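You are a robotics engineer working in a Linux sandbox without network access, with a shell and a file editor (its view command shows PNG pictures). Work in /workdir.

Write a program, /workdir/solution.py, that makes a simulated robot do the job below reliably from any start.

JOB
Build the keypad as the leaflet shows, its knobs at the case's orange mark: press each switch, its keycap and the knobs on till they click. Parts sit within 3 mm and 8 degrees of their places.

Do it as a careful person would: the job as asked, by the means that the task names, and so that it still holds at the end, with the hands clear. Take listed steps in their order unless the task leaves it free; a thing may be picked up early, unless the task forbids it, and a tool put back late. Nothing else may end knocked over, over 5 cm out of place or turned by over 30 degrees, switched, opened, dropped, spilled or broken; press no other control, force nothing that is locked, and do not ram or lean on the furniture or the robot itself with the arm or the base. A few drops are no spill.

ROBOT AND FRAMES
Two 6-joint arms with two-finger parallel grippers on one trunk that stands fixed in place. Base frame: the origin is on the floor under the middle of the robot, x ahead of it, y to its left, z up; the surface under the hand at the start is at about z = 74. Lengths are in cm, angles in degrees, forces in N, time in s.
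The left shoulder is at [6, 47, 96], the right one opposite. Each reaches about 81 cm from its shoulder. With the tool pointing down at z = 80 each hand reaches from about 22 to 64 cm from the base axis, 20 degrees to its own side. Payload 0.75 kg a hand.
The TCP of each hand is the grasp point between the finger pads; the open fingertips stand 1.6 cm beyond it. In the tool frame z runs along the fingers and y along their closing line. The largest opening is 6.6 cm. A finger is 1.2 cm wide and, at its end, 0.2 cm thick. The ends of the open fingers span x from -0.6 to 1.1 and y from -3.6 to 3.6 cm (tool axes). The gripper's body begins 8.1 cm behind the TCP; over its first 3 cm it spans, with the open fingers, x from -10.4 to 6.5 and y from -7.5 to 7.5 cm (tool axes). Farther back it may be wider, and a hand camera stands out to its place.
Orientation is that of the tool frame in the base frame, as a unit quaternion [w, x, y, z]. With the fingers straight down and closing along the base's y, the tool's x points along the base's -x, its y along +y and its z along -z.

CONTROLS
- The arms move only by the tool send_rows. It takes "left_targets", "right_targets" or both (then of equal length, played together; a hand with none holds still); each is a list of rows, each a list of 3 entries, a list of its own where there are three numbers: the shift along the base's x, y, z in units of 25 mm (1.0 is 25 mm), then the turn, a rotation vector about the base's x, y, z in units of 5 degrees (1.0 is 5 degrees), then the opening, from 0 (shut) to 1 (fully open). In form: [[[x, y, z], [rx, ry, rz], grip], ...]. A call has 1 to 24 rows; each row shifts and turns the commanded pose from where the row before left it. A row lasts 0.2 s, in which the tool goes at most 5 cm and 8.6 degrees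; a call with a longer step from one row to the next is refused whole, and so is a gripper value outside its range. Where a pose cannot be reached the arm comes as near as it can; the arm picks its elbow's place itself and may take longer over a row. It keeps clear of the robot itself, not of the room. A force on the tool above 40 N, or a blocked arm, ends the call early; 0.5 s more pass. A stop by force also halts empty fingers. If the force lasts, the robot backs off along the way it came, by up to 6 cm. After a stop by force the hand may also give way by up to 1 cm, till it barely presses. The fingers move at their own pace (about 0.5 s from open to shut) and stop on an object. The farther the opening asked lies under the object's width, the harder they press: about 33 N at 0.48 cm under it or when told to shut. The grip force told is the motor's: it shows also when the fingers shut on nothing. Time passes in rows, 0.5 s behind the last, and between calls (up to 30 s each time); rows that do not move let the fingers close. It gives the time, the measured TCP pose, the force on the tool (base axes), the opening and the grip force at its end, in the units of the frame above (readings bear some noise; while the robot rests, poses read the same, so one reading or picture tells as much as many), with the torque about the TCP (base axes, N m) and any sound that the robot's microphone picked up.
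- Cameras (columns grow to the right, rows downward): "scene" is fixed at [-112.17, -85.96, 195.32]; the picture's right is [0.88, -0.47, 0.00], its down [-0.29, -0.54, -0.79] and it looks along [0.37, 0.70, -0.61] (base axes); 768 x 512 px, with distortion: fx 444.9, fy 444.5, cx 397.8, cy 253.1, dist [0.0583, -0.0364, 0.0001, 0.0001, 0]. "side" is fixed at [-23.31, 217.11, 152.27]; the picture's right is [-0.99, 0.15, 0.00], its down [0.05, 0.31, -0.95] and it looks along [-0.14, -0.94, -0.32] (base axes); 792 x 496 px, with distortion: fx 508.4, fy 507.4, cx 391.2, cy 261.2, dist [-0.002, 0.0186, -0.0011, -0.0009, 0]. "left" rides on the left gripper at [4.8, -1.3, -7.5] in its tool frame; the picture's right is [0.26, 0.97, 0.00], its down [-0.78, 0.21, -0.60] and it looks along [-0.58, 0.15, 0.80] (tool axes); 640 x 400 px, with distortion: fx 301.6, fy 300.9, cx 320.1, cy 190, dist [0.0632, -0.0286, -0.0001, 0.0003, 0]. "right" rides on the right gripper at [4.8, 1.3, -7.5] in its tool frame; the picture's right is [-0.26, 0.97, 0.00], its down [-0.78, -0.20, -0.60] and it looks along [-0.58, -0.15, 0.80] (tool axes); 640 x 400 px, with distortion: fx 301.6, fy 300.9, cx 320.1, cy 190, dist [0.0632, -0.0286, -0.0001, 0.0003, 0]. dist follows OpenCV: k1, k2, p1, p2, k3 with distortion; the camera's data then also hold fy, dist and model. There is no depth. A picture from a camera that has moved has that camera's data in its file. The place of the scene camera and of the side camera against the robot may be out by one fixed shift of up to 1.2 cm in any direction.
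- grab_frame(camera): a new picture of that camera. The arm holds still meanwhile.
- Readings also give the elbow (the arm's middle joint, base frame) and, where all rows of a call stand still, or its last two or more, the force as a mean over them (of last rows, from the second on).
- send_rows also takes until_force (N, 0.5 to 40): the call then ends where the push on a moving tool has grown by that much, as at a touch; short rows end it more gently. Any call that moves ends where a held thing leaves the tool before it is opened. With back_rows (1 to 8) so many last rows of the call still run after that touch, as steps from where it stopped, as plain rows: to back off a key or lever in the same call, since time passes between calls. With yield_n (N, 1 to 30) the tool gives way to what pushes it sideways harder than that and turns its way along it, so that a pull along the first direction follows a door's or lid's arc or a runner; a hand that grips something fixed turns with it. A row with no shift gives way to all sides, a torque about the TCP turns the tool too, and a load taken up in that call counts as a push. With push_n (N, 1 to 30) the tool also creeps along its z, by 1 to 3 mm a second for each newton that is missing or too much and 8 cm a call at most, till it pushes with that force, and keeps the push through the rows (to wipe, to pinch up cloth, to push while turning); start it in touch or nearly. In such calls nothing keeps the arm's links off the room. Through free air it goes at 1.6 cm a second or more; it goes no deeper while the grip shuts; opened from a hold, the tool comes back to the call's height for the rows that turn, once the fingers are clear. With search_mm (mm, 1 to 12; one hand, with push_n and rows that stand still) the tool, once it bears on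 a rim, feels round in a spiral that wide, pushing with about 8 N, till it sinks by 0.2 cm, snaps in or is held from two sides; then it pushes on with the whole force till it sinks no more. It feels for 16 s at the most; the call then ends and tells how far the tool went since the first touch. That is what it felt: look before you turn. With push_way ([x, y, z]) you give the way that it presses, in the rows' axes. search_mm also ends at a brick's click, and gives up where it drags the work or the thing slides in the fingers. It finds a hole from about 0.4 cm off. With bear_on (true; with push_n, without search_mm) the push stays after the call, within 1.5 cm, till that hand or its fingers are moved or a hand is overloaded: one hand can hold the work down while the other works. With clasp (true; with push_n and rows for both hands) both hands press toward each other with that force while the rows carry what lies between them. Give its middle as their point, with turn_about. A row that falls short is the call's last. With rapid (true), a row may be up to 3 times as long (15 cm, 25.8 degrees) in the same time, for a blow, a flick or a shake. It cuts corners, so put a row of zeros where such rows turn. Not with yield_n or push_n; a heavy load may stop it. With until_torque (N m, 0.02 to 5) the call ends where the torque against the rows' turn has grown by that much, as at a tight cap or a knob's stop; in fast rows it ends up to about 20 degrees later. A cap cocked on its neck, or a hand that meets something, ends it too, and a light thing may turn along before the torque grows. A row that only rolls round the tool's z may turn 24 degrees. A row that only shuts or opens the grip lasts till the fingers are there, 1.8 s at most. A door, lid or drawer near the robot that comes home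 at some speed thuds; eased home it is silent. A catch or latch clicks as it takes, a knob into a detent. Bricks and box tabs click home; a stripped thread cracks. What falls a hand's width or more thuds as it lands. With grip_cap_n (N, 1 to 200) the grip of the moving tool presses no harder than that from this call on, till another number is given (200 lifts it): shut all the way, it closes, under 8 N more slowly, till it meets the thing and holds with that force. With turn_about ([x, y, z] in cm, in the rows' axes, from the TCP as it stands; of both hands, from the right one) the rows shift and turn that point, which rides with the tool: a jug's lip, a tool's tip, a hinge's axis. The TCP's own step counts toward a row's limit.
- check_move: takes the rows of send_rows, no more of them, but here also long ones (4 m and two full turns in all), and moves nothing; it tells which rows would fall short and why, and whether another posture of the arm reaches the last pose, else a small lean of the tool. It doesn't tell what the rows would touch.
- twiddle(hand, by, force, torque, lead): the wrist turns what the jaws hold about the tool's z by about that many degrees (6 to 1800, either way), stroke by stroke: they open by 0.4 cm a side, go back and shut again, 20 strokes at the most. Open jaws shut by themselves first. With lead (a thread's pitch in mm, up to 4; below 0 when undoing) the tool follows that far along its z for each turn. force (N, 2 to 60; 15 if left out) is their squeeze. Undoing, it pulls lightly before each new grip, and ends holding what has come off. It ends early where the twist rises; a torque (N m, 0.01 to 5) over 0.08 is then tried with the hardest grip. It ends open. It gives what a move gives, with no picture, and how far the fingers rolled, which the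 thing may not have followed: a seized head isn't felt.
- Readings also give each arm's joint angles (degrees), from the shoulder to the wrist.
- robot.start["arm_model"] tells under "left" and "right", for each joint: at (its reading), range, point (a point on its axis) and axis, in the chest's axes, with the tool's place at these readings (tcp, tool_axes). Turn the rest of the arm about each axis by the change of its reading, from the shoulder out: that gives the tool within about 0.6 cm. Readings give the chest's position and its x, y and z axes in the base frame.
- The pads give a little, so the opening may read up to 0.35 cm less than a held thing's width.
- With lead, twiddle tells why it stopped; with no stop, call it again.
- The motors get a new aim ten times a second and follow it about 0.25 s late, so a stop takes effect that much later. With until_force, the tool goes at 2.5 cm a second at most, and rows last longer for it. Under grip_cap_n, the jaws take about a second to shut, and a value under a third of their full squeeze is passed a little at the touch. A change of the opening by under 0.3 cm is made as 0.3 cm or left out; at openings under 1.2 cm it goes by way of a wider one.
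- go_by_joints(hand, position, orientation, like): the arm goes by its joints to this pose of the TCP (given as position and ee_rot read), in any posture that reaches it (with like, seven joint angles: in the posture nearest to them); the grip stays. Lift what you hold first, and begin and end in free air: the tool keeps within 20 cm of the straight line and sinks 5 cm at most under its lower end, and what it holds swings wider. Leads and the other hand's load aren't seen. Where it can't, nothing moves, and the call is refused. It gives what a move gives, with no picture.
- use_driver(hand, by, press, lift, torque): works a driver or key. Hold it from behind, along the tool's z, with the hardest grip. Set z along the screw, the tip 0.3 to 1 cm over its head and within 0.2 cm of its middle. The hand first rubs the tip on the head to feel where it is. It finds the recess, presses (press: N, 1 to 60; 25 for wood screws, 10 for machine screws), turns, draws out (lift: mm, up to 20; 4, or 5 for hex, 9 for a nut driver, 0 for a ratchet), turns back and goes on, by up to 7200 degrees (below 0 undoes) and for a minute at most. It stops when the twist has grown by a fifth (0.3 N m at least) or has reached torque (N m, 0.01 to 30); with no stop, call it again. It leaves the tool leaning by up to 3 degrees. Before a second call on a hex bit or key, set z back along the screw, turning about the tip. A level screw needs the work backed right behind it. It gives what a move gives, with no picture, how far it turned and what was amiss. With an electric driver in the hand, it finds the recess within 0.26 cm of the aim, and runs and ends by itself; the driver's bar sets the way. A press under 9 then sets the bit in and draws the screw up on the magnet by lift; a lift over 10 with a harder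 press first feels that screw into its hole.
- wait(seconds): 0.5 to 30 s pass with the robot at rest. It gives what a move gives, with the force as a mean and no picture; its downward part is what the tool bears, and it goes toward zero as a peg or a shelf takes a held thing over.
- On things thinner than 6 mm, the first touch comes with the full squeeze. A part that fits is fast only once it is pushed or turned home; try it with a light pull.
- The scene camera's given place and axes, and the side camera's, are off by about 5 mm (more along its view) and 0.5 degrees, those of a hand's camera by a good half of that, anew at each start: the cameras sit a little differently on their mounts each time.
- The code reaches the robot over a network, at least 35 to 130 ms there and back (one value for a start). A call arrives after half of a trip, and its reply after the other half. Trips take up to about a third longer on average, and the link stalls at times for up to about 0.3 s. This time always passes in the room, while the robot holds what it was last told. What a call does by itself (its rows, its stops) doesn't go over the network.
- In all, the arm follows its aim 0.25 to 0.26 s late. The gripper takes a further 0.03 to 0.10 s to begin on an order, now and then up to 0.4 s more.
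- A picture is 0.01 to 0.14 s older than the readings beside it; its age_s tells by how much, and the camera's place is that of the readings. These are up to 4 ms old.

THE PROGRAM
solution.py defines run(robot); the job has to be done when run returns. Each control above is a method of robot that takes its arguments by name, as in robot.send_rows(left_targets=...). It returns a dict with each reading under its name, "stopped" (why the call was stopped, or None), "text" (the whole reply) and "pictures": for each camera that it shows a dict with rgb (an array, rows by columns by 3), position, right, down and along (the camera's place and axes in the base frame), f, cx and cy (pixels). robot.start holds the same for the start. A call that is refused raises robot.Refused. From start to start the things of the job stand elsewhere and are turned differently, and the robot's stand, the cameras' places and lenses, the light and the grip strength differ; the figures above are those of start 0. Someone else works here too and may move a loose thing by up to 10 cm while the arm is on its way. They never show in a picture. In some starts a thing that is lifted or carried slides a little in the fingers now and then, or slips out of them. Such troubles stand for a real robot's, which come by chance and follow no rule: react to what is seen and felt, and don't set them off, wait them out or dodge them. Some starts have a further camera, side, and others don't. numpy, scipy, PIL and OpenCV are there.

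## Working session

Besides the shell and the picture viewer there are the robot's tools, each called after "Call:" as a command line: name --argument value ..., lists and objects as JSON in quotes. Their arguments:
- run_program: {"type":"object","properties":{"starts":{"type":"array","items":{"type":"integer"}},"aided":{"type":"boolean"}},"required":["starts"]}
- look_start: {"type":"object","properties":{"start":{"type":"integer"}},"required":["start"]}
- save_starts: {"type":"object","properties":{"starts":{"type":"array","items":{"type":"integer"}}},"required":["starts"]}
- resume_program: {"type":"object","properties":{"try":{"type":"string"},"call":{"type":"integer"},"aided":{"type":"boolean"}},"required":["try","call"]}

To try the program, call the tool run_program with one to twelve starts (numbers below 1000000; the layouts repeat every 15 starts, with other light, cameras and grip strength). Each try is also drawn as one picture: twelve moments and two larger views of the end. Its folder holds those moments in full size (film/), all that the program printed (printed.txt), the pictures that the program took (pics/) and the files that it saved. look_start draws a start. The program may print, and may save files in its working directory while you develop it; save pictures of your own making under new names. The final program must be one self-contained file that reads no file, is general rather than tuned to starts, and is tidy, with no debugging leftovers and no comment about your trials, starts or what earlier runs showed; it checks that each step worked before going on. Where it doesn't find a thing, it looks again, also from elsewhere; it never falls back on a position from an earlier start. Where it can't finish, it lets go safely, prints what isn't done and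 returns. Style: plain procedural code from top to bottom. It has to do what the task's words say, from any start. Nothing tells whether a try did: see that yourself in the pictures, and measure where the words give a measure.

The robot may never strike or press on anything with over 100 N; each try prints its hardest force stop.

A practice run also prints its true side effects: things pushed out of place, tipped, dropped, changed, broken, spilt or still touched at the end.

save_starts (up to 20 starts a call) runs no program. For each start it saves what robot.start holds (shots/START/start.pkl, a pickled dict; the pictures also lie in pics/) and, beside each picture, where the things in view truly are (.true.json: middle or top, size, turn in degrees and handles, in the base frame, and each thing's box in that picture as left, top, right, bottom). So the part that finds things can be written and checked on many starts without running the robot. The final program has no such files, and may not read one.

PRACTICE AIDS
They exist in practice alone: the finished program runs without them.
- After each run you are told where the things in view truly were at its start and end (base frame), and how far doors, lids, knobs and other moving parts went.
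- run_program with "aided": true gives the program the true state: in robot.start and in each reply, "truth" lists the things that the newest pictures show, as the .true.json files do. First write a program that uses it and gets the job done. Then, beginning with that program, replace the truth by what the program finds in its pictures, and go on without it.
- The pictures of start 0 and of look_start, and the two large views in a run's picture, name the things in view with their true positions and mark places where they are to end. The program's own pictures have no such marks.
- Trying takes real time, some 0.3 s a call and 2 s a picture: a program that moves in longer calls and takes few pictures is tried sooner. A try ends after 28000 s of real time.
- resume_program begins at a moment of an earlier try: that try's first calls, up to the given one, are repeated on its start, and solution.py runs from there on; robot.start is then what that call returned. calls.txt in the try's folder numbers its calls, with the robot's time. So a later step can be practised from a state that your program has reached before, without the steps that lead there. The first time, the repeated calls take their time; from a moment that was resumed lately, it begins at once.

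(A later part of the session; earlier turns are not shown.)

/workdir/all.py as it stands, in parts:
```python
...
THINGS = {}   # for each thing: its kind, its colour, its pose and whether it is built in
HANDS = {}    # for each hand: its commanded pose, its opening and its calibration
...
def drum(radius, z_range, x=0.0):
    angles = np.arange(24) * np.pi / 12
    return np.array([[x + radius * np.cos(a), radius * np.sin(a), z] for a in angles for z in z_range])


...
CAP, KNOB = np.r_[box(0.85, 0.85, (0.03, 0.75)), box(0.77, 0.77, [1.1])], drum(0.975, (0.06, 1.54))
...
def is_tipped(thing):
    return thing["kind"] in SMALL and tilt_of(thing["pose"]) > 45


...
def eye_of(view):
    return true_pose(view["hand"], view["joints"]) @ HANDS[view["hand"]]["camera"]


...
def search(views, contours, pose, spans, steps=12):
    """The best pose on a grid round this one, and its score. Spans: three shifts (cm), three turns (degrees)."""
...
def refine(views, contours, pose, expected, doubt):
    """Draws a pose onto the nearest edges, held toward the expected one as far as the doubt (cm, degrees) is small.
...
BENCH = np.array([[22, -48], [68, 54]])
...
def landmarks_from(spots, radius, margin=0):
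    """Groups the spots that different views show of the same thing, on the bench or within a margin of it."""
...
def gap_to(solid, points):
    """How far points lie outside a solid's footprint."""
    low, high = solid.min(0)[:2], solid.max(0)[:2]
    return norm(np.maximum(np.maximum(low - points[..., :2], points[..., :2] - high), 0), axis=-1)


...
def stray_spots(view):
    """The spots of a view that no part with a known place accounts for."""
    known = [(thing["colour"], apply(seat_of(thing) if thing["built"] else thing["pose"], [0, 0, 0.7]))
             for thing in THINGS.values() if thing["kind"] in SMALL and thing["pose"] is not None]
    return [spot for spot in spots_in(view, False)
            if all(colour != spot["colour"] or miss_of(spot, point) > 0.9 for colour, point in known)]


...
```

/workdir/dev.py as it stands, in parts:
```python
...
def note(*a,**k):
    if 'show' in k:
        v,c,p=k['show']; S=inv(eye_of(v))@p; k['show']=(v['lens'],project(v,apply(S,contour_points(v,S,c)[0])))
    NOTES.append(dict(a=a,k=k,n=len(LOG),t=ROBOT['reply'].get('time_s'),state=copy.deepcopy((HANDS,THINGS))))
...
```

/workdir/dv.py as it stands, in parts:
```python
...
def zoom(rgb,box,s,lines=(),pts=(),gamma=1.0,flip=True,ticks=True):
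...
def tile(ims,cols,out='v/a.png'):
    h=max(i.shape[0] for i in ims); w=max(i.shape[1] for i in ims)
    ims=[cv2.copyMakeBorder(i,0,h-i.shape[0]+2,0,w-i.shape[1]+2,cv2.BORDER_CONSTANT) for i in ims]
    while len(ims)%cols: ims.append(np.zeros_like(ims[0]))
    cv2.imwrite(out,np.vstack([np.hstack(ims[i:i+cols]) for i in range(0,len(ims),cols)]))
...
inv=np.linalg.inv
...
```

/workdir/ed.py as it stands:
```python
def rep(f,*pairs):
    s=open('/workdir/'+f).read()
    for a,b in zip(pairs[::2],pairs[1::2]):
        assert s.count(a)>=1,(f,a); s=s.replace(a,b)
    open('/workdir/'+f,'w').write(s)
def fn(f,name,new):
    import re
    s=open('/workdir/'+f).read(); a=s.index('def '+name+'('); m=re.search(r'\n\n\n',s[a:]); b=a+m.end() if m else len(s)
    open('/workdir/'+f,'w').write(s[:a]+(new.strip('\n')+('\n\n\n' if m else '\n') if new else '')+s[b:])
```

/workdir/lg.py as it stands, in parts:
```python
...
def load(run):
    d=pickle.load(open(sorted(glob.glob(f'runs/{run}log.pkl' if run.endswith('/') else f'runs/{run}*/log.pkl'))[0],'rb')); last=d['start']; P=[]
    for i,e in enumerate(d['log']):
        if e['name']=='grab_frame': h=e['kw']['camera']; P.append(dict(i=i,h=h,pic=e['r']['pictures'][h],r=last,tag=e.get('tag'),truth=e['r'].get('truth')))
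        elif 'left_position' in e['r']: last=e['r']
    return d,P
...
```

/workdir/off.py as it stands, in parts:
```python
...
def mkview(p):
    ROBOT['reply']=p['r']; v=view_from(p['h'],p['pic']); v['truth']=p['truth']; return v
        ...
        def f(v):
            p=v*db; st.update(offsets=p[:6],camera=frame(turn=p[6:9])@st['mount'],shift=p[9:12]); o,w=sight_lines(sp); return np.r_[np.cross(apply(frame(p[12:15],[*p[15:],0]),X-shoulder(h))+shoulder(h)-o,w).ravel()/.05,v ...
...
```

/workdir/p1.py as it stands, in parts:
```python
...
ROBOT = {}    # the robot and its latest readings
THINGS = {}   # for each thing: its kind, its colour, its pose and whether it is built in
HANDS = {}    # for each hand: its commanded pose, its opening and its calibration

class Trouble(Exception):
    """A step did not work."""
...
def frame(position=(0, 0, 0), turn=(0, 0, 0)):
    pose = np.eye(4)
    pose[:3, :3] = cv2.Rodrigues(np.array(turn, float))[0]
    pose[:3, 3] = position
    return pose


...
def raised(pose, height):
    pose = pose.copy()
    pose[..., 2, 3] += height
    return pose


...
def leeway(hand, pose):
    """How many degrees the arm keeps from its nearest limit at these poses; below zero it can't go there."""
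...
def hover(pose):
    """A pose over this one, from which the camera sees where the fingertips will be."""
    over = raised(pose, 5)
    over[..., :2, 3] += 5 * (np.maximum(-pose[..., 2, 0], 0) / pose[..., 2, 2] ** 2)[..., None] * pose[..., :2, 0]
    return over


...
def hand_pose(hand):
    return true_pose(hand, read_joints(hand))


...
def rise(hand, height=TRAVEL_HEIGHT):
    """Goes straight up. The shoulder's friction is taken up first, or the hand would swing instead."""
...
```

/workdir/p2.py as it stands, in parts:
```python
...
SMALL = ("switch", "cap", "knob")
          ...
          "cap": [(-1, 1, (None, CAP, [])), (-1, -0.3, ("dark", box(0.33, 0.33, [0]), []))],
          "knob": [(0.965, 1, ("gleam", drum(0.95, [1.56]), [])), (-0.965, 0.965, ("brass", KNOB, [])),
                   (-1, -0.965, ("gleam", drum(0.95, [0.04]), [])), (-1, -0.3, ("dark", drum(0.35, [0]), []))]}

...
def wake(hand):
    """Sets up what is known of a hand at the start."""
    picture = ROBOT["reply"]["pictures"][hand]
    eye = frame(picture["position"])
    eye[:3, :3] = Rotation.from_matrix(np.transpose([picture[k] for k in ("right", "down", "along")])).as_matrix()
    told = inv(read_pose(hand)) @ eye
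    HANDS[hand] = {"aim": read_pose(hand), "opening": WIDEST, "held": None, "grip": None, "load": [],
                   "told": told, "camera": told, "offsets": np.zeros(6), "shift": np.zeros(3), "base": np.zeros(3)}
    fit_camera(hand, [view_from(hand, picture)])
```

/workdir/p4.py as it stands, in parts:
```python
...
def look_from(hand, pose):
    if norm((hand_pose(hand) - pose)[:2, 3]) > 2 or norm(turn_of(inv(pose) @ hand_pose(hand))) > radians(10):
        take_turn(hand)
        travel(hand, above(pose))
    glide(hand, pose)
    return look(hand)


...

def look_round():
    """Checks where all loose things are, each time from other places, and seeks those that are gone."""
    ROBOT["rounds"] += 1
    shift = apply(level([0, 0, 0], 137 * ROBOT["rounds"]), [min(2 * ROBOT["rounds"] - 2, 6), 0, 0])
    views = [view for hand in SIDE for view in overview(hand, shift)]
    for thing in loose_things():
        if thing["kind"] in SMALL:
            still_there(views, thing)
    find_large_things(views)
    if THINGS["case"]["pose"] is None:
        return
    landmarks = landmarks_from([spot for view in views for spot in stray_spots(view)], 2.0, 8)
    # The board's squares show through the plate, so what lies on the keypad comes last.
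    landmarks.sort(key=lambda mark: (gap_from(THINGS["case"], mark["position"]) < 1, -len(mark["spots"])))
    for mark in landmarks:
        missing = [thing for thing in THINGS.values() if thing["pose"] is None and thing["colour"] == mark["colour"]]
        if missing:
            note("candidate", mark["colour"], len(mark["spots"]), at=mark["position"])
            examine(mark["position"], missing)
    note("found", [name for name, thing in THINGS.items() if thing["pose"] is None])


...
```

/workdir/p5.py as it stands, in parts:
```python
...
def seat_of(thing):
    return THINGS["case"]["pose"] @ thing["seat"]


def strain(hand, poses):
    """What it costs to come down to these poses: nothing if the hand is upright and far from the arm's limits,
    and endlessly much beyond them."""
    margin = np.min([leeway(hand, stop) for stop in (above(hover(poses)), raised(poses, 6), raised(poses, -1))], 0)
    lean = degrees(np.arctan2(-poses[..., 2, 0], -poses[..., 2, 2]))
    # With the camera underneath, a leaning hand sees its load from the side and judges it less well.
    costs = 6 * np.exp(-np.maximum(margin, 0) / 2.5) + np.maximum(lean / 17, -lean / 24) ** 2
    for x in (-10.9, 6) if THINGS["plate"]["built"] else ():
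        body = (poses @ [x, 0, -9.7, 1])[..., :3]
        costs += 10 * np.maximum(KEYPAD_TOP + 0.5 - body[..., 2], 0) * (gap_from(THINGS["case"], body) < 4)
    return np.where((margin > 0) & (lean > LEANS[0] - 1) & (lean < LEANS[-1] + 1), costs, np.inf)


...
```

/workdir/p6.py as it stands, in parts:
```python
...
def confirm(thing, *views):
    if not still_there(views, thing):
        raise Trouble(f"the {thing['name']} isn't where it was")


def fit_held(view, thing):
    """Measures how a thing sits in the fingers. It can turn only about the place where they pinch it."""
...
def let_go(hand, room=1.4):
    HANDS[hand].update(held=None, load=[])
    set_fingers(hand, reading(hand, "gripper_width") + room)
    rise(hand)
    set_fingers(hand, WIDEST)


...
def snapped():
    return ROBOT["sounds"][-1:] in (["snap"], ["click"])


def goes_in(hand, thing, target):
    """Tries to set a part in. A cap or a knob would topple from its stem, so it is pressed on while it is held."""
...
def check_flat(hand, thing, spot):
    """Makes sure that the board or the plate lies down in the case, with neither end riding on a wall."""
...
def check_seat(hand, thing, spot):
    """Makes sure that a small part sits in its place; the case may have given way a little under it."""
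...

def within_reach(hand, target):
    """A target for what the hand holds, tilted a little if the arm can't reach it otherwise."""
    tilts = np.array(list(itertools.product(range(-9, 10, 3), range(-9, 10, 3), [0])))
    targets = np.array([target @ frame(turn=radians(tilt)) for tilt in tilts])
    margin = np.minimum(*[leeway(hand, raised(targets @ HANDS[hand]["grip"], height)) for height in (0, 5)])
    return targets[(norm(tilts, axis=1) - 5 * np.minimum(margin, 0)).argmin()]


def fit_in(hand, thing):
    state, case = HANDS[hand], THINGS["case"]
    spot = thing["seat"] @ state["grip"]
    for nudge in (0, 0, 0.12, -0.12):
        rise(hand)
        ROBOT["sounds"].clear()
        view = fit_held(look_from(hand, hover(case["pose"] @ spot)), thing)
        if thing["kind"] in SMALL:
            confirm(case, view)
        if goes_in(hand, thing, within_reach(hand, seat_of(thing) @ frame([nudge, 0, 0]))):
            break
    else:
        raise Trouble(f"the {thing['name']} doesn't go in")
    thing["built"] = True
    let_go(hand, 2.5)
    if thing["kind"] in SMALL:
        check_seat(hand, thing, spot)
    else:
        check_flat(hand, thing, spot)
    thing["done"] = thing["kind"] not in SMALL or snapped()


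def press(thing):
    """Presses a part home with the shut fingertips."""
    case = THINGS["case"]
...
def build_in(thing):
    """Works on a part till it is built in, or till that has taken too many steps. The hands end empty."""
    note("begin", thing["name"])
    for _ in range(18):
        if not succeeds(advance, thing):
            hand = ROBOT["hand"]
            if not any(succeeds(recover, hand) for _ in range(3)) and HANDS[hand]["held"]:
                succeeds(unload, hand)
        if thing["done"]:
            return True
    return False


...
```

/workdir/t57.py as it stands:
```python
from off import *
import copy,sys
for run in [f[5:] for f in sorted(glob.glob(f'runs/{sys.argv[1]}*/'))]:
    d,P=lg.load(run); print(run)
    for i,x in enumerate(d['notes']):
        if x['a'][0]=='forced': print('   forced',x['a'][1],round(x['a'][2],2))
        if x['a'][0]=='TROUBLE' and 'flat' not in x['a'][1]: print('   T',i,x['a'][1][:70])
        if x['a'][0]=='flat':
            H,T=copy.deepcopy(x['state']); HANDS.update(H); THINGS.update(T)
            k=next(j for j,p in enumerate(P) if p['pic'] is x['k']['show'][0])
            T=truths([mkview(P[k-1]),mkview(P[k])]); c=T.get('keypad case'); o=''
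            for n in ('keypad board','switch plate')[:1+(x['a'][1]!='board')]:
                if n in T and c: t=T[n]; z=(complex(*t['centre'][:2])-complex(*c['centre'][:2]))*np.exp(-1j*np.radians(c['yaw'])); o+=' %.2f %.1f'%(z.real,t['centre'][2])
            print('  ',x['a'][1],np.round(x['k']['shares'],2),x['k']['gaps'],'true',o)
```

```bash
cd /workdir && python t57.py 048 | cut -c1-110; python nt.py 048_start117/ 'plate|sunk|case|board' | cut -c1-150 | head -48
```

```text
048_start114/
   board [0.93 0.97] [ 0.03 -0.07 -0.28  0.03  0.01  0.06] true  -0.00 76.4
   plate [0.86 0.93] [ 0.04 -0.02 -0.19  0.04 -0.01 -0.03] true  -0.00 76.4 -0.00 75.9
048_start115/
   board [0.95 0.98] [ 0.01 -0.07 -0.25  0.07 -0.01  0.08] true  0.00 76.4
   plate [0.97 0.81] [ 0.01 -0.07 -0.34  0.07  0.    0.  ] true  0.00 76.4 0.00 75.9
048_start116/
   board [0.88 0.98] [ 0.05  0.01 -0.18 -0.02  0.02 -0.01] true  -0.00 76.4
   plate [0.84 0.93] [ 0.    0.   -0.27 -0.01  0.   -0.03] true  -0.00 76.4 -0.00 75.9
048_start117/
   board [0.93 0.98] [-0.04  0.01 -0.08 -0.04  0.01 -0.29] true  0.00 76.4
   T 61 the plate doesn't go in
   plate [0.94 0.85] [-0.05  0.04 -0.37 -0.02  0.07 -0.29] true  0.00 76.4 0.00 75.9
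048_start118/
   board [0.96 0.99] [-0.04  0.09 -0.08 -0.04  0.09  0.01] true  -0.10 76.4
   plate [0.96 0.92] [-0.01  0.06 -0.13 -0.04  0.06 -0.13] true  -0.01 76.4 0.00 75.9
   T 152 the yellow cap isn't where it was
048_start119/
   board [0.88 0.98] [-0.03 -0.05 -0.21 -0.01 -0.05  0.05] true  0.00 76.4
   plate [0.89 0.93] [-0.01  0.06 -0.03  0.08  0.06 -0.1 ] true  0.00 76.4 0.00 75.9
048_start120/
   board [0.95 0.98] [-0.05  0.01 -0.05 -0.04  0.02 -0.3 ] true  0.00 76.4
   plate [0.95 0.9 ] [-0.07  0.01 -0.11 -0.05  0.04 -0.41] true  -0.06 76.4 0.00 75.9
048_start121/
   board [0.96 0.99] [-0.03 -0.01 -0.07 -0.03 -0.01  0.02] true  0.00 76.4
   plate [0.96 0.84] [-0.03 -0.01 -0.17 -0.03 -0.01 -0.14] true  0.00 76.4 0.00 75.9
048_start122/
   board [0.88 0.99] [-0.02  0.04 -0.    0.03  0.08 -0.09] true  0.00 76.4
   plate [0.9  0.96] [ 0.04  0.02 -0.06  0.03  0.02 -0.23] true  -0.02 76.4 -0.08 75.9
048_start123/
   board [0.97 0.98] [-0.1  -0.04 -0.27 -0.02 -0.07  0.06] true  -0.09 76.4
   plate [0.96 0.91] [-0.09 -0.03 -0.36 -0.02 -0.05  0.02] true  -0.09 76.4 0.00 75.9
048_start124/
   board [0.96 0.99] [-0.04  0.02 -0.05 -0.04  0.01 -0.14] true  0.09 76.4
   plate [0.93 0.9 ] [-0.06  0.01 -0.1  -0.05  0.03 -0.18] true  0.00 76.4 0.00 75.9
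   T 73 the right hand can't reach that far
   T 117 the yellow switch doesn't go in
   T 162 the right hand can't reach that far
   T 174 stopped in row 18 (right hand): the held thing left the tool; the comm
   T 316 the outer knob isn't where it was
   T 323 the outer knob isn't where it was
   T 331 the outer knob isn't where it was
   T 338 the outer knob isn't where it was
   T 361 the outer knob isn't where it was
   T 370 the outer knob isn't where it was
   T 382 the outer knob isn't where it was
   T 389 the outer knob isn't where it was
048_start126/
   board [0.86 0.96] [ 0.01  0.01 -0.    0.02  0.01 -0.09] true  0.00 76.4
   plate [0.95 0.85] [ 0.04  0.01 -0.07  0.    0.01 -0.22] true  0.00 76.4 0.00 75.9
#0 c2 begin board 
#13 c85 ends board scores=[0.16 0.84]
#14 c85 fit board True n=1292 sup=0.97 moved=[0.04 0.00 -0.00] yaw=0.31 tilt=0.27
#15 c85 ends plate scores=[0.46 0.99]
#16 c85 fit plate True n=1522 sup=0.96 moved=[-0.03 -0.02 0.02] yaw=0.02 tilt=0.09
#17 c85 ends case scores=[0.00 0.73]
#18 c85 fit case True n=1260 sup=0.94 moved=[-0.04 0.01 0.06] yaw=-0.00 tilt=0.11
#21 c90 fit case True n=169 sup=0.96 moved=[0.07 -0.03 0.14] yaw=0.08 tilt=0.07
#23 c97 grip case width=6.18 lean=-12.00
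#24 c99 held case n=153 sup=0.85 d=[-0.00 -0.00 -0.09 -0.51 0.20 -0.28] tilt=0.21
#25 c106 fit case True n=195 sup=0.98 moved=[-0.00 -0.04 0.23] yaw=0.47 tilt=0.07
#27 c106 plan board 0.41 left 
#28 c118 fit case True n=311 sup=0.95 moved=[0.03 0.09 -0.19] yaw=0.04 tilt=0.24
#29 c124 fit board True n=344 sup=1.00 moved=[0.02 0.02 -0.00] yaw=-0.09 tilt=0.07
#31 c131 grip board width=3.90 lean=-9.00
#32 c133 held board n=333 sup=0.99 d=[0.01 -0.01 -0.00 0.18 0.05 0.25] tilt=0.56
#33 c137 fit case True n=160 sup=0.88 moved=[-0.07 -0.01 -0.10] yaw=-0.01 tilt=0.08
#34 c142 held board n=333 sup=0.99 d=[-0.00 -0.00 -0.00 -0.12 0.10 -0.00] tilt=0.51
#36 c150 sunk 3 at=[0.00 0.00 -0.05] f=[-2.60 5.40 9.70]
#37 c163 flat board shares=[0.93 0.98] gaps=[-0.04 0.01 -0.08 -0.04 0.01 -0.29]
#38 c163 begin plate 
#39 c163 plan plate 4.38 left 
#40 c173 fit case True n=636 sup=0.98 moved=[-0.01 0.00 -0.07] yaw=-0.01 tilt=0.08
#41 c179 fit plate True n=378 sup=0.99 moved=[0.07 -0.02 -0.06] yaw=-0.01 tilt=0.17
#44 c192 grip plate width=3.90 lean=-24.00
#45 c194 held plate n=257 sup=0.95 d=[0.03 -0.01 0.00 -0.02 -0.38 -0.02] tilt=0.05
#46 c199 fit case True n=244 sup=0.95 moved=[-0.05 -0.05 -0.08] yaw=-0.08 tilt=0.10
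#47 c203 held plate n=257 sup=0.79 d=[-0.01 0.01 0.01 0.14 -0.01 -0.01] tilt=0.33
#49 c209 sunk 1 at=[0.05 -0.05 0.47] f=[-2.10 4.30 9.60]
#50 c213 held plate n=257 sup=0.78 d=[0.00 -0.00 0.01 0.14 -0.04 -0.03] tilt=0.46
#53 c225 sunk 1 at=[0.15 -0.05 0.50] f=[-0.10 -0.20 9.80]
#54 c229 held plate n=257 sup=0.80 d=[0.00 0.00 -0.00 0.13 -0.03 -0.01] tilt=0.58
#56 c236 sunk 2 at=[0.18 -0.04 0.52] f=[-3.90 4.30 14.60]
#57 c240 held plate n=256 sup=0.87 d=[0.01 0.01 0.00 0.15 -0.69 -0.02] tilt=1.18
#60 c253 sunk 2 at=[0.22 0.00 0.45] f=[-1.90 2.10 13.00]
#61 c253 TROUBLE the plate doesn't go in 
#62 c261 held plate n=256 sup=0.69 d=[0.01 -0.01 -0.01 -0.04 0.10 0.20] tilt=0.56
#64 c270 sunk 4 at=[0.09 0.29 -0.01] f=[11.30 -2.80 11.00]
#65 c276 fit plate True n=376 sup=0.99 moved=[0.26 -0.14 0.00] yaw=0.13 tilt=0.17
#66 c276 plan plate 5.52 left 
#67 c287 fit case True n=626 sup=0.92 moved=[-0.00 0.08 0.01] yaw=0.10 tilt=0.04
#68 c293 fit plate True n=379 sup=0.99 moved=[0.01 -0.00 0.01] yaw=-0.00 tilt=0.18
#71 c306 grip plate width=3.90 lean=-27.00
#72 c308 held plate n=258 sup=0.94 d=[0.00 -0.01 -0.02 -0.04 -0.24 0.07] tilt=0.17
#73 c313 fit case True n=352 sup=1.00 moved=[-0.09 -0.01 -0.05] yaw=-0.14 tilt=0.05
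#74 c317 held plate n=258 sup=0.78 d=[-0.01 0.01 0.02 0.11 -0.17 0.01] tilt=0.43
#77 c329 sunk 1 at=[0.04 -0.06 0.48] f=[-2.00 4.60 8.50]
#78 c333 held plate n=258 sup=0.86 d=[0.00 0.01 -0.00 0.12 -0.10 -0.00] tilt=0.83
```

```bash
cd /workdir && cat ms.py; python nt.py 048_start117/ 'plate|sunk' 76 95 | cut -c1-150; python nt.py 048_start124/ . 62 118 | cut -c1-150; python ms.py 0 3 520 048_124:302,315,319,337,381,341
```

```text
# python ms.py box cols width RUN:id,id ... : overlays from several runs
import sys,lg,cv2
from dv import zoom,tile
box=eval(sys.argv[1]) or (0,0,640,400); cols=int(sys.argv[2]); W=int(sys.argv[3]); ims=[]
for a in sys.argv[4:]:
  r,ids=a.split(':'); d,P=lg.load(r.replace('_','_start')+'/' if 'start' not in r else r)
  for i in eval('['+ids+']'):
    x=d['notes'][int(i)]
    if i!=int(i): pic,u=[p for p in P if p['i']>=x['n']][0]['pic'],[]
    else: pic,u=x['k'].get('show') or ([p for p in P if p['i']<x['n']][-1]['pic'],[])
    im=zoom(pic['rgb'],box,W/cols/(box[2]-box[0]),pts=[(u,(0,255,0))] if len(u) else [],gamma=.75,ticks=False); cv2.putText(im,r+' %g '%i+' '.join(map(str,x['a'][:2])),(4,16),0,.5,(0,255,255)); ims.append(im)
tile(ims,cols)
#77 c329 sunk 1 at=[0.04 -0.06 0.48] f=[-2.00 4.60 8.50]
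#78 c333 held plate n=258 sup=0.86 d=[0.00 0.01 -0.00 0.12 -0.10 -0.00] tilt=0.83
#80 c340 sunk 2 at=[0.15 -0.06 0.41] f=[-7.40 9.70 10.90]
#81 c353 flat plate shares=[0.94 0.85] gaps=[-0.05 0.04 -0.37 -0.02 0.07 -0.29]
#92 c389 sunk 2 at=[-0.02 0.05 0.20] f=[-0.60 0.30 8.60]
#62 c262 fit case True n=368 sup=0.86 moved=[-0.03 -0.00 -0.03] yaw=-0.24 tilt=0.05
#63 c267 held plate n=255 sup=0.82 d=[0.01 0.00 0.04 0.01 -0.21 -0.08] tilt=0.68
#64 c272 descend left 0 miss=[-0.04 0.00 -0.12]
#65 c274 sunk 2 at=[0.07 0.01 0.22] f=[2.80 -2.10 10.70]
#66 c287 flat plate shares=[0.93 0.90] gaps=[-0.06 0.01 -0.10 -0.05 0.03 -0.18]
#67 c287 begin red switch 
#68 c287 plan red switch 0.39 right 
#69 c294 fit red switch True n=89 sup=1.00 moved=[0.00 -0.01 0.00] yaw=0.00 tilt=0.00
#70 c299 descend right 0 miss=[0.09 0.02 -0.09]
#71 c301 grip red switch width=1.44 lean=-3.00
#72 c303 held red switch n=52 sup=1.00 d=[0.01 0.00 0.02 8.53 0.43 -0.27] tilt=8.53
#73 c305 TROUBLE the right hand can't reach that far 
#74 c312 held red switch n=51 sup=1.00 d=[0.01 0.01 0.02 -1.53 0.73 0.14] tilt=1.16
#75 c317 descend right 0 miss=[0.04 -0.06 -0.04]
#76 c319 sunk 2 at=[-0.07 -0.05 -0.10] f=[-1.30 0.10 11.00]
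#77 c337 examined red switch 0.90 3 at=[35.92 -15.08 74.23] tilt=0.00 yaw=-0.00 lift=-0.03
#78 c337 plan red switch 0.33 right 
#79 c342 fit red switch True n=89 sup=1.00 moved=[-0.02 0.05 0.00] yaw=0.26 tilt=0.00
#80 c347 descend right 0 miss=[-0.00 -0.06 -0.01]
#81 c349 grip red switch width=1.44 lean=-3.00
#82 c351 held red switch n=54 sup=0.96 d=[-0.08 -0.00 0.01 0.99 0.36 -0.01] tilt=0.59
#83 c357 held red switch n=57 sup=0.96 d=[-0.07 0.02 -0.04 -0.62 -0.45 -0.14] tilt=0.67
#84 c357 fit case True n=376 sup=0.94 moved=[-0.01 -0.06 0.15] yaw=-0.09 tilt=0.17
#85 c362 descend right 0 miss=[0.05 0.10 0.07]
#86 c368 descend right 1 miss=[-0.00 -0.01 0.01]
#87 c369 sunk 1 at=[-0.06 0.10 0.32] f=[2.50 3.30 8.50]
#88 c375 home red switch n=89 sup=1.00 d=[0.09 0.00 0.01 0.00 0.03 0.14] far=0.09
#89 c378 fit case True n=596 sup=0.92 moved=[0.02 -0.01 0.03] yaw=-0.04 tilt=0.11
#90 c383 descend right 0 miss=[-0.07 -0.07 0.08]
#91 c392 EVENT push snap None 
#92 c392 pressed red switch [snap] f=[2.90 6.50 36.10] at=[-0.01 0.23 -0.07]
#93 c398 home red switch n=89 sup=1.00 d=[-0.02 0.05 0.00 0.00 0.03 -0.46] far=0.06
#94 c398 begin yellow switch 
#95 c398 plan yellow switch 3.11 right 
#96 c403 fit yellow switch True n=82 sup=0.98 moved=[-0.09 -0.03 0.00] yaw=-3.01 tilt=0.00
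#97 c408 descend right 0 miss=[0.11 -0.06 0.05]
#98 c414 descend right 1 miss=[0.05 -0.01 -0.00]
#99 c416 grip yellow switch width=1.44 lean=-24.00
#100 c418 held yellow switch n=59 sup=0.93 d=[0.03 -0.00 0.02 5.81 -0.74 -0.21] tilt=5.75
#101 c424 held yellow switch n=57 sup=0.98 d=[0.01 0.01 -0.00 0.61 -0.65 0.01] tilt=1.21
#102 c424 fit case True n=387 sup=0.97 moved=[0.00 0.04 0.00] yaw=-0.19 tilt=0.15
#103 c429 descend right 0 miss=[0.07 0.07 0.08]
#104 c431 sunk 2 at=[-0.09 0.22 0.47] f=[-4.20 -5.10 9.90]
#105 c435 held yellow switch n=56 sup=1.00 d=[0.01 0.00 0.00 -0.16 -0.40 0.00] tilt=1.40
#106 c435 fit case True n=353 sup=0.96 moved=[-0.03 -0.03 -0.02] yaw=-0.07 tilt=0.15
#107 c440 descend right 0 miss=[-0.05 -0.07 -0.08]
#108 c442 sunk 2 at=[-0.02 0.17 0.47] f=[5.20 3.60 12.40]
#109 c446 held yellow switch n=58 sup=0.97 d=[0.00 -0.00 0.00 -0.25 -0.08 0.02] tilt=1.53
#110 c446 fit case True n=340 sup=0.95 moved=[-0.02 -0.03 -0.00] yaw=0.04 tilt=0.10
#111 c451 descend right 0 miss=[0.01 0.10 0.02]
#112 c453 sunk 2 at=[0.04 0.34 0.50] f=[0.60 -1.00 10.40]
#113 c457 held yellow switch n=56 sup=1.00 d=[0.00 -0.00 0.01 0.04 -0.08 0.01] tilt=1.44
#114 c457 fit case True n=324 sup=0.96 moved=[0.03 0.04 -0.01] yaw=-0.17 tilt=0.07
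#115 c462 descend right 0 miss=[-0.09 -0.04 -0.08]
#116 c463 sunk 1 at=[0.00 0.14 0.49] f=[9.10 9.60 8.60]
#117 c463 TROUBLE the yellow switch doesn't go in 
```

View /workdir/v/a.png

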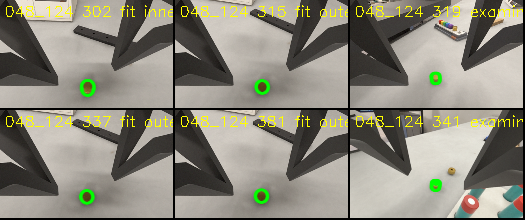

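```bash
cd /workdir && python ms.py "(270,265,370,365)" 4 1400 048_124:302,315,337,381,301.5,314.5,336.5,380.5; python - <<'E'
from off import *
import copy
d,P=lg.load('048_start124/')
for i in (302,315,337,381):
    x=d['notes'][i]; H,T=copy.deepcopy(x['state']); HANDS.update(H); THINGS.update(T)
    v=mkview(next(p for p in P if p['pic'] is x['k']['show'][0])); t=THINGS[x['a'][1]]
    e=(inv(t['pose'])@eye_of(v))[:3,3]-[0,0,.8]; print(i,e,e[2]/norm(e))
E
```

```text
302 [-3.95  0.26 13.73] 0.9609387868762407
315 [-3.4  -0.49 13.96] 0.9710773455476878
337 [-3.35 -0.55 14.  ] 0.9718720904086904
381 [-3.36 -0.63 13.98] 0.9713509973112261
```

View /workdir/v/a.png

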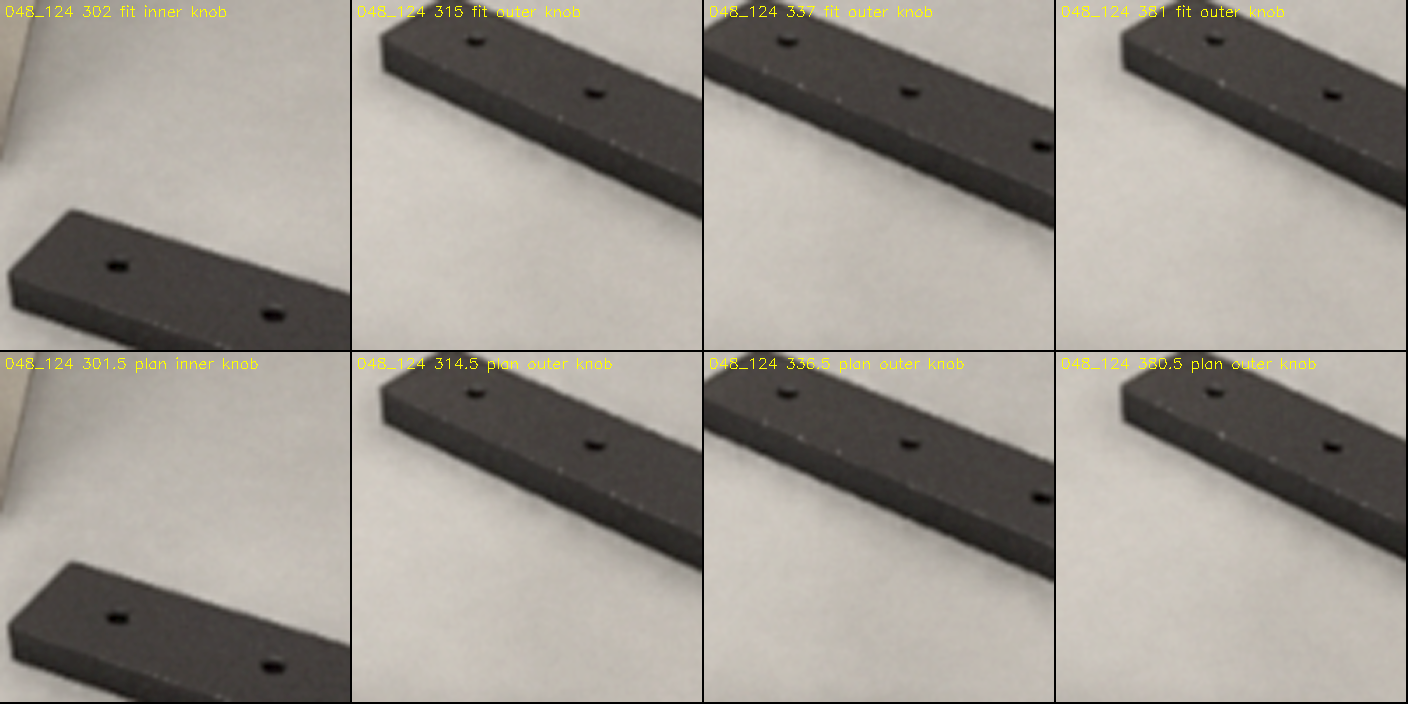

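```bash
cd /workdir && cat dv.py && python - <<'E'
from off import *
import copy
d,P=lg.load('048_start124/'); A=[];B=[]
for i in (302,315,337,381):
    x=d['notes'][i]; pic,u=x['k']['show']; c=u.mean(0); print(pic['rgb'].shape,c)
    b=(c[0]-45,c[1]-45,c[0]+45,c[1]+45)
    A.append(zoom(pic['rgb'],b,350/90,pts=[(u,(0,255,0))],gamma=.75,ticks=False)); B.append(zoom(pic['rgb'],b,350/90,pts=[],gamma=.75,ticks=False))
tile(A+B,4)
E
```

```text
import pickle,cv2,numpy as np
np.set_printoptions(precision=3,suppress=True,linewidth=200)
def load(run):
    import glob
    d=pickle.load(open(glob.glob(f'runs/{run:03d}_*/log.pkl')[0] if isinstance(run,int) else f'runs/{run}/log.pkl','rb'))
    return d,[e for e in d['log'] if 'pic' in e]
def zoom(rgb,box,s,lines=(),pts=(),gamma=1.0,flip=True,ticks=True):
    x0,y0,x1,y1=[int(b) for b in box]
    pad=cv2.copyMakeBorder(rgb,400,400,400,400,cv2.BORDER_CONSTANT)
    im=cv2.resize(np.ascontiguousarray(pad[y0+400:y1+400,x0+400:x1+400,::-1]),None,fx=s,fy=s,interpolation=cv2.INTER_CUBIC)
    if gamma!=1: im=(255*(im/255.)**gamma).astype(np.uint8)
    f=lambda u:np.round(((np.clip(np.array(u),-3000,3000)-[x0,y0]+0.5)*s-0.5)*16).astype(np.int32)
    for u,c in lines: cv2.polylines(im,[f(u)],False,c,1,cv2.LINE_AA,4)
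    for u,c in pts:
        for v in f(u): cv2.circle(im,tuple(int(a) for a in v),10,c,-1,cv2.LINE_AA,4)
    if flip: im=np.ascontiguousarray(im[::-1,::-1])
    if ticks:
        st=20 if s>2.5 else 50
        for x in range((x0//st+1)*st,x1,st):
            X=int((x1-x-0.5)*s if flip else (x-x0+.5)*s); cv2.line(im,(X,0),(X,6),(0,255,255)); cv2.putText(im,str(x),(X-10,16),0,0.35,(0,255,255))
        for y in range((y0//st+1)*st,y1,st):
            Y=int((y1-y-0.5)*s if flip else (y-y0+.5)*s); cv2.line(im,(0,Y),(6,Y),(0,255,255)); cv2.putText(im,str(y),(8,Y+4),0,0.35,(0,255,255))
    return im
def tile(ims,cols,out='v/a.png'):
    h=max(i.shape[0] for i in ims); w=max(i.shape[1] for i in ims)
    ims=[cv2.copyMakeBorder(i,0,h-i.shape[0]+2,0,w-i.shape[1]+2,cv2.BORDER_CONSTANT) for i in ims]
    while len(ims)%cols: ims.append(np.zeros_like(ims[0]))
    cv2.imwrite(out,np.vstack([np.hstack(ims[i:i+cols]) for i in range(0,len(ims),cols)]))
def campose(pic):
    u,_,v=np.linalg.svd(np.array([pic['right'],pic['down'],pic['along']]).T); T=np.eye(4); T[:3,:3]=u@v; T[:3,3]=pic['position']; return T
def proj(pic,Xc):
    x=Xc[...,0]/Xc[...,2]; y=Xc[...,1]/Xc[...,2]; k1,k2,p1,p2,k3=pic['dist']; r=np.minimum(x*x+y*y,2.5); g=1+r*(k1+r*(k2+r*k3))
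    return np.stack([pic['f']*(x*g+2*p1*x*y+p2*(r+2*x*x))+pic['cx'],pic['fy']*(y*g+p1*(r+2*y*y)+2*p2*x*y)+pic['cy']],-1)
def ap(T,X): return np.asarray(X)@T[:3,:3].T+T[:3,3]
def pose(x,y,z,yaw):
    c,s=np.cos(np.radians(yaw)),np.sin(np.radians(yaw)); return np.array([[c,-s,0,x],[s,c,0,y],[0,0,1,z],[0,0,0,1.]])
inv=np.linalg.inv
def rect(cx,cy,hx,hy,z): return np.array([[cx-hx,cy-hy,z],[cx+hx,cy-hy,z],[cx+hx,cy+hy,z],[cx-hx,cy+hy,z],[cx-hx,cy-hy,z]],float)
def tr(e):
    out={}
    for t in e['truth']:
        n=t['name']; out[n+'2' if n in out else n]=t
    return out
(400, 640, 3) [314.36  72.97]
(400, 640, 3) [316.16  77.44]
(400, 640, 3) [317.56  77.96]
(400, 640, 3) [318.98  80.58]
```

View /workdir/v/a.png

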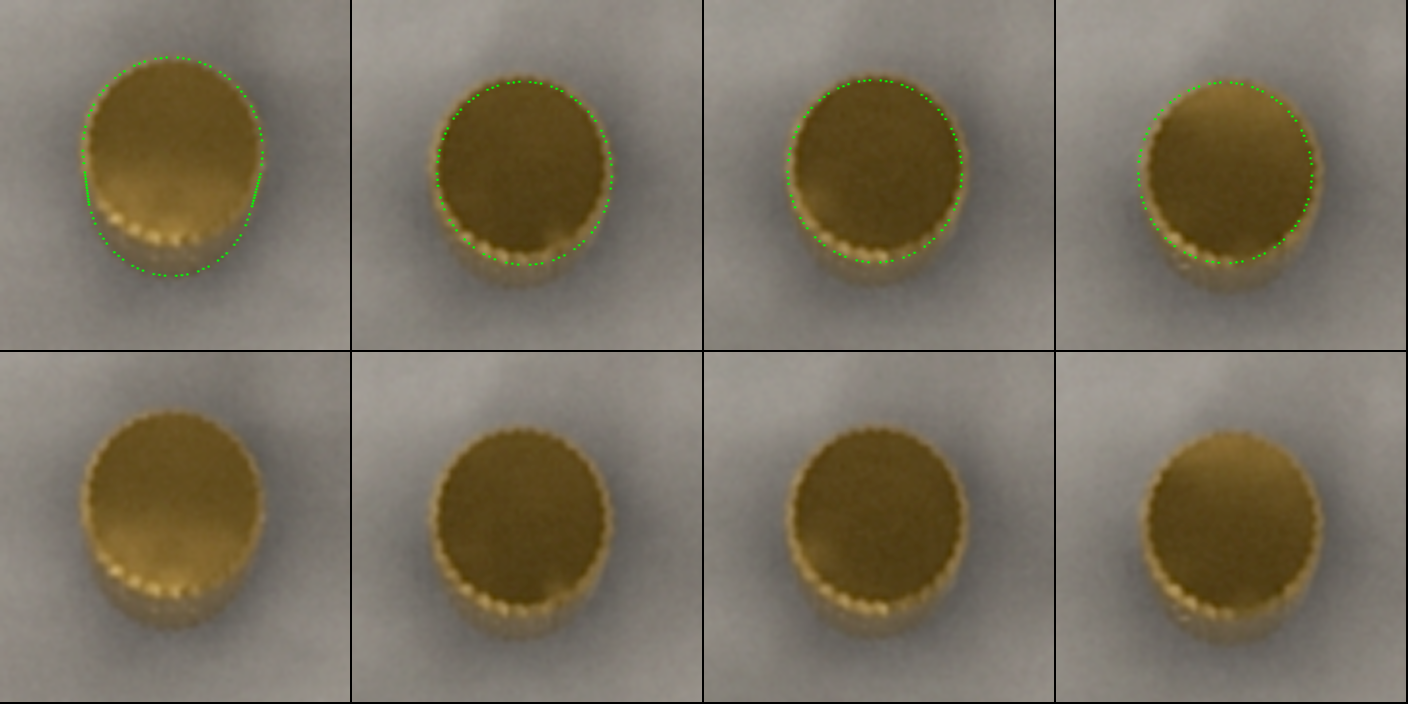

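```bash
cd /workdir && cat > t58.py <<'E'
from off import *
import copy,os
if not os.path.exists('/tmp/knobs.pkl'):
    out=[]
    for run in [f[5:] for p in ('042','043','044','045','048') for f in sorted(glob.glob(f'runs/{p}*/')) if os.path.exists(f+'log.pkl')]:
        d,P=lg.load(run)
        for i,x in enumerate(d['notes']):
            if x['a'][0]=='fit' and 'knob' in x['a'][1] and d['notes'][i-1]['a'][0] in('plan','aside'):
                H,T=copy.deepcopy(x['state']); HANDS.update(H); THINGS.update(T); t=THINGS[x['a'][1]]
                if t['pose'] is None or is_tipped(t): continue
                v=mkview(next(p for p in P if p['pic'] is x['k']['show'][0])); out.append((run,i,H,t,v,x['k']['sup']))
    pickle.dump(out,open('/tmp/knobs.pkl','wb'))
D=pickle.load(open('/tmp/knobs.pkl','rb'))
V=[[('brass',KNOB,[])],[('gleam',drum(.95,[1.56]),[])],[('gleam',drum(.985,[1.54]),[])],[('brass',drum(.97,[1.54]),[])],[('gleam',KNOB,[])]]
R=[]
for run,i,H,t,v,s0 in D:
    HANDS.update(H); e=(inv(t['pose'])@eye_of(v))[:3,3]-[0,0,.8]; r=[];X=[]
    for c in V:
        p,_=search([v],c,t['pose'],[1,1,0,0,0,0]); p,_=search([v],c,p,[.2,.2,0,0,0,0]); p,s=refine([v],c,p,p,[1,1,.01,.01,.01,.01]); r.append(s.mean()); X.append(p[:2,3])
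    R.append(r)
    if min(r[:3])<.8: print(run,i,'%.3f %.2f'%(e[2]/norm(e),s0),np.array(r),norm(np.array(X)-X[2],axis=1))
print(len(R),np.percentile(R,[5,20,50],axis=0))
E
python t58.py; python - <<'E'
from off import *
import copy
for run in ('048_start124/','048_start117/','047_start79/','045_start79/','048_start115/'):
    d,P=lg.load(run); x=next(x for x in d['notes'] if x['a'][0]=='found'); H,T=copy.deepcopy(x['state']); HANDS.update(H); THINGS.update(T)
    V=[mkview(p) for p in P if p['i']<x['n']]
    L=landmarks_from([s for v in V for s in stray_spots(v)],2,12)
    print(run,[(m['colour'],len(m['spots']),m['position'][:2].round().tolist()) for m in L if gap_to(BENCH,m['position'])>0])
E
```

```text
043_start62/ 265 0.968 0.90 [0.9  0.97 0.74 1.   0.55] [0.03 0.02 0.   0.03 0.03]
043_start62/ 278 0.980 0.76 [0.78 1.   0.81 1.   0.58] [0.04 0.04 0.   0.05 0.07]
043_start65/ 255 0.978 0.85 [0.84 1.   0.5  1.   0.61] [0.05 0.07 0.   0.06 0.32]
043_start66/ 224 0.996 0.70 [0.7  1.   0.71 0.54 0.77] [0.08 0.04 0.   0.08 0.07]
043_start69/ 218 0.941 1.00 [0.99 0.76 0.97 1.   0.88] [0.03 0.04 0.   0.01 0.09]
043_start69/ 231 0.946 0.91 [0.92 1.   0.72 1.   0.7 ] [0.08 0.05 0.   0.06 0.08]
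043_start71/ 209 0.970 0.84 [0.84 1.   0.68 1.   0.6 ] [0.05 0.05 0.   0.05 0.28]
043_start71/ 222 0.951 0.94 [0.93 0.92 0.57 0.88 0.51] [0.08 0.07 0.   0.07 0.12]
043_start73/ 239 0.949 0.93 [0.93 0.99 0.78 1.   0.77] [0.03 0.04 0.   0.03 0.01]
045_start75/ 204 0.948 0.89 [0.89 1.   0.56 0.97 0.54] [0.09 0.08 0.   0.08 0.12]
045_start75/ 217 0.948 0.84 [0.84 1.   0.6  1.   0.47] [0.08 0.06 0.   0.07 0.1 ]
045_start76/ 210 0.953 0.93 [0.93 0.86 0.72 0.96 0.84] [0.04 0.04 0.   0.05 0.02]
045_start76/ 223 0.955 0.98 [0.98 0.64 0.92 0.97 0.97] [0.02 0.06 0.   0.01 0.02]
045_start79/ 212 0.960 0.99 [0.99 0.62 0.99 1.   0.91] [0.01 0.05 0.   0.   0.06]
045_start81/ 226 0.994 1.00 [1.   1.   0.68 0.9  0.69] [0.06 0.06 0.   0.06 0.14]
045_start81/ 237 0.961 0.94 [0.93 1.   0.69 1.   0.61] [0.06 0.05 0.   0.05 0.33]
045_start81/ 250 0.962 0.90 [0.9  0.92 0.54 1.   0.48] [0.05 0.1  0.   0.06 0.03]
045_start82/ 253 0.943 1.00 [1.   0.58 0.78 0.97 0.88] [0.02 0.05 0.   0.01 0.06]
045_start82/ 262 0.962 0.91 [0.9  1.   0.57 1.   0.48] [0.07 0.05 0.   0.06 0.09]
045_start84/ 228 0.952 0.92 [0.92 0.97 0.78 0.99 0.68] [0.03 0.03 0.   0.03 0.02]
045_start85/ 208 0.995 1.00 [1.   1.   0.64 1.   0.71] [0.07 0.05 0.   0.07 0.08]
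045_start85/ 223 0.965 0.67 [0.98 0.67 0.93 1.   0.9 ] [0.03 0.05 0.   0.   0.03]
045_start88/ 250 0.951 0.90 [0.9  0.99 0.57 1.   0.58] [0.07 0.05 0.   0.06 0.09]
045_start89/ 247 0.982 1.00 [0.79 1.   1.   1.   0.79] [0.01 0.02 0.   0.01 0.05]
045_start97/ 215 0.996 1.00 [1.   1.   0.61 1.   0.73] [0.06 0.07 0.   0.05 0.15]
045_start97/ 229 0.956 0.94 [0.94 0.96 0.72 1.   0.6 ] [0.03 0.04 0.   0.02 0.39]
048_start114/ 208 0.952 0.99 [0.99 1.   0.75 0.97 0.67] [0.07 0.03 0.   0.06 0.06]
048_start115/ 204 0.996 1.00 [0.77 1.   0.94 0.61 0.97] [0.07 0.05 0.   0.09 0.02]
048_start115/ 217 0.967 1.00 [0.92 1.   0.53 1.   0.43] [0.09 0.05 0.   0.08 0.12]
048_start116/ 203 0.956 0.98 [0.98 0.71 1.   1.   0.74] [0.02 0.04 0.   0.   0.02]
048_start117/ 236 0.959 0.92 [0.92 0.97 0.65 1.   0.56] [0.04 0.05 0.   0.05 0.01]
048_start120/ 207 0.957 0.88 [0.89 0.92 0.53 0.85 0.57] [0.06 0.08 0.   0.06 0.47]
048_start120/ 220 0.958 0.92 [0.92 0.99 0.51 0.85 0.53] [0.1  0.06 0.   0.08 0.11]
048_start121/ 201 0.956 0.91 [0.91 0.97 0.78 1.   0.84] [0.03 0.03 0.   0.03 0.01]
048_start121/ 215 0.956 1.00 [1.   0.75 1.   0.99 0.9 ] [0.01 0.04 0.   0.01 0.03]
048_start122/ 213 0.963 0.96 [0.96 0.96 0.71 1.   0.51] [0.04 0.03 0.   0.04 0.02]
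048_start122/ 226 0.974 1.00 [0.9  1.   0.76 1.   0.61] [0.05 0.05 0.   0.05 0.24]
048_start124/ 302 0.961 0.97 [0.97 0.51 1.   0.97 0.94] [0.01 0.05 0.   0.02 0.05]
048_start124/ 315 0.971 0.50 [0.95 0.5  1.   1.   0.92] [0.03 0.06 0.   0.01 0.07]
048_start124/ 322 0.972 0.51 [0.96 0.51 1.   0.93 0.95] [0.03 0.06 0.   0.02 0.06]
048_start124/ 330 0.972 0.50 [0.95 0.5  0.97 0.97 0.89] [0.03 0.05 0.   0.02 0.07]
048_start124/ 337 0.972 0.44 [0.97 0.44 0.94 0.93 0.91] [0.03 0.05 0.   0.03 0.07]
048_start124/ 360 0.971 0.47 [0.97 0.47 1.   0.89 0.85] [0.03 0.06 0.   0.03 0.06]
048_start124/ 369 0.972 0.54 [0.97 0.54 1.   0.9  0.85] [0.03 0.05 0.   0.03 0.07]
048_start124/ 381 0.971 0.56 [0.94 0.56 1.   0.9  0.81] [0.02 0.08 0.   0.03 0.05]
048_start124/ 388 0.972 0.56 [0.94 0.56 1.   0.9  0.93] [0.02 0.05 0.   0.03 0.06]
048_start126/ 213 0.963 0.83 [0.84 1.   0.46 0.97 0.57] [0.09 0.07 0.   0.08 0.36]
048_start126/ 226 0.963 0.79 [0.78 0.75 0.47 0.85 0.49] [0.12 0.05 0.   0.05 0.16]
76 [[0.79 0.51 0.52 0.85 0.49]
 [0.9  0.75 0.68 0.96 0.57]
 [0.94 0.96 0.85 1.   0.72]]
048_start124/ []
048_start117/ [('red', 1, [80.0, -4.0])]
047_start79/ [('red', 1, [77.0, 4.0])]
045_start79/ [('red', 1, [79.0, 8.0])]
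048_start115/ [('red', 1, [80.0, 22.0]), ('blue', 1, [79.0, 19.0]), ('purple', 1, [79.0, 18.0])]
```

```bash
cd /workdir && python - <<'E'
from ed import *
rep('p2.py','''          "knob": [(0.965, 1, ("gleam", drum(0.95, [1.56]), [])), (-0.965, 0.965, ("brass", KNOB, [])),
                   (-1, -0.965, ("gleam", drum(0.95, [0.04]), [])), (-1, -0.3, ("dark", drum(0.35, [0]), []))]}''',
'''          "knob": [(0.985, 1, ("gleam", drum(0.95, [1.56]), [])), (0.96, 0.985, ("brass", drum(0.97, [1.54]), [])),
                   (-0.96, 0.96, ("brass", KNOB, [])), (-0.985, -0.96, ("brass", drum(0.97, [0.06]), [])),
                   (-1, -0.985, ("gleam", drum(0.95, [0.04]), [])), (-1, -0.3, ("dark", drum(0.35, [0]), []))]}''',
'''"held": None, "grip": None, "load": [],
''','''"held": None, "grip": None, "load": [], "setbacks": [],
''')
rep('p1.py','its commanded pose, its opening and its calibration','its commanded pose, its load, its calibration and the poses where a step failed')
rep('p5.py','''    """What it costs to come down to these poses: nothing if the hand is upright and far from the arm's limits,
    and endlessly much beyond them."""''','''    """What it costs to come down to these poses: nothing if the hand is upright and far from the arm's limits,
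    and endlessly much beyond them. A pose like one that has just failed costs more."""''',
'''    return np.where((margin > 0) & (lean''','''    for setback in HANDS[hand]["setbacks"]:
        away = poses - setback
        costs += 2 * (norm(away[..., :2, 3], axis=-1) < 7) * (norm(away[..., :3, :3], axis=(-2, -1)) < 0.6)
    return np.where((margin > 0) & (lean''')
rep('p4.py','''def look_round():''','''def may_be_ours(point):
    """What lies beside the bench belongs to other work, unless a part was lost close by."""
    return gap_to(BENCH, point) == 0 or any(norm(point[:2] - setback[:2, 3]) < 20
                                            for state in HANDS.values() for setback in state["setbacks"])


def look_round():''','''        if missing:
            note("cand''','''        if missing and may_be_ours(mark["position"]):
            note("cand''')
fn('p6.py','within_reach','''
def within_reach(hand, target, heights):
    """A target for what the hand holds, tilted a little if the arm can't otherwise reach these heights over it."""
    tilts = np.array(list(itertools.product(range(-9, 10, 3), range(-9, 10, 3), [0])))
    targets = np.array([target @ frame(turn=radians(tilt)) for tilt in tilts])
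    margin = np.min([leeway(hand, raised(targets @ HANDS[hand]["grip"], height)) for height in heights], 0)
    return targets[(norm(tilts, axis=1) - 5 * np.minimum(margin, 0)).argmin()]
''')
fn('p6.py','fit_in','''
def fit_in(hand, thing):
    """Sets a part in its place and checks it. The board and the plate can't topple, so they are let go in any case."""
    case = THINGS["case"]
    spot = inv(case["pose"]) @ within_reach(hand, seat_of(thing), (5, 10)) @ HANDS[hand]["grip"]
    for nudge in (0, 0, 0.12, -0.12) if thing["kind"] in SMALL else (0, 0):
        rise(hand)
        ROBOT["sounds"].clear()
        view = fit_held(look_from(hand, hover(case["pose"] @ spot)), thing)
        if thing["kind"] in SMALL:
            confirm(case, view)
        gone_in = goes_in(hand, thing, within_reach(hand, seat_of(thing) @ frame([nudge, 0, 0]), (0, 5)))
        if gone_in:
            break
    if thing["kind"] in SMALL and not gone_in:
        raise Trouble(f"the {thing['name']} doesn't go in")
    thing["built"] = True
    let_go(hand, 2.5)
    if thing["kind"] in SMALL:
        check_seat(hand, thing, spot)
    else:
        check_flat(hand, thing, spot)
    thing["done"] = thing["kind"] not in SMALL or snapped()
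''')
rep('p6.py','''    note("begin", thing["name"])
''','''    note("begin", thing["name"])
    for state in HANDS.values():
        state["setbacks"].clear()
''','''            hand = ROBOT["hand"]
''','''            hand = ROBOT["hand"]
            HANDS[hand]["setbacks"].append(hand_pose(hand))
''')
E
grep -n 'thing\["built"\]' p6.py
```

```text
181:    thing["built"] = (thing["pose"] is not None and tilt_of(thing["pose"]) < 5
183:    if not thing["built"]:
227:    thing["built"] = True
306:    if thing["built"]:
```

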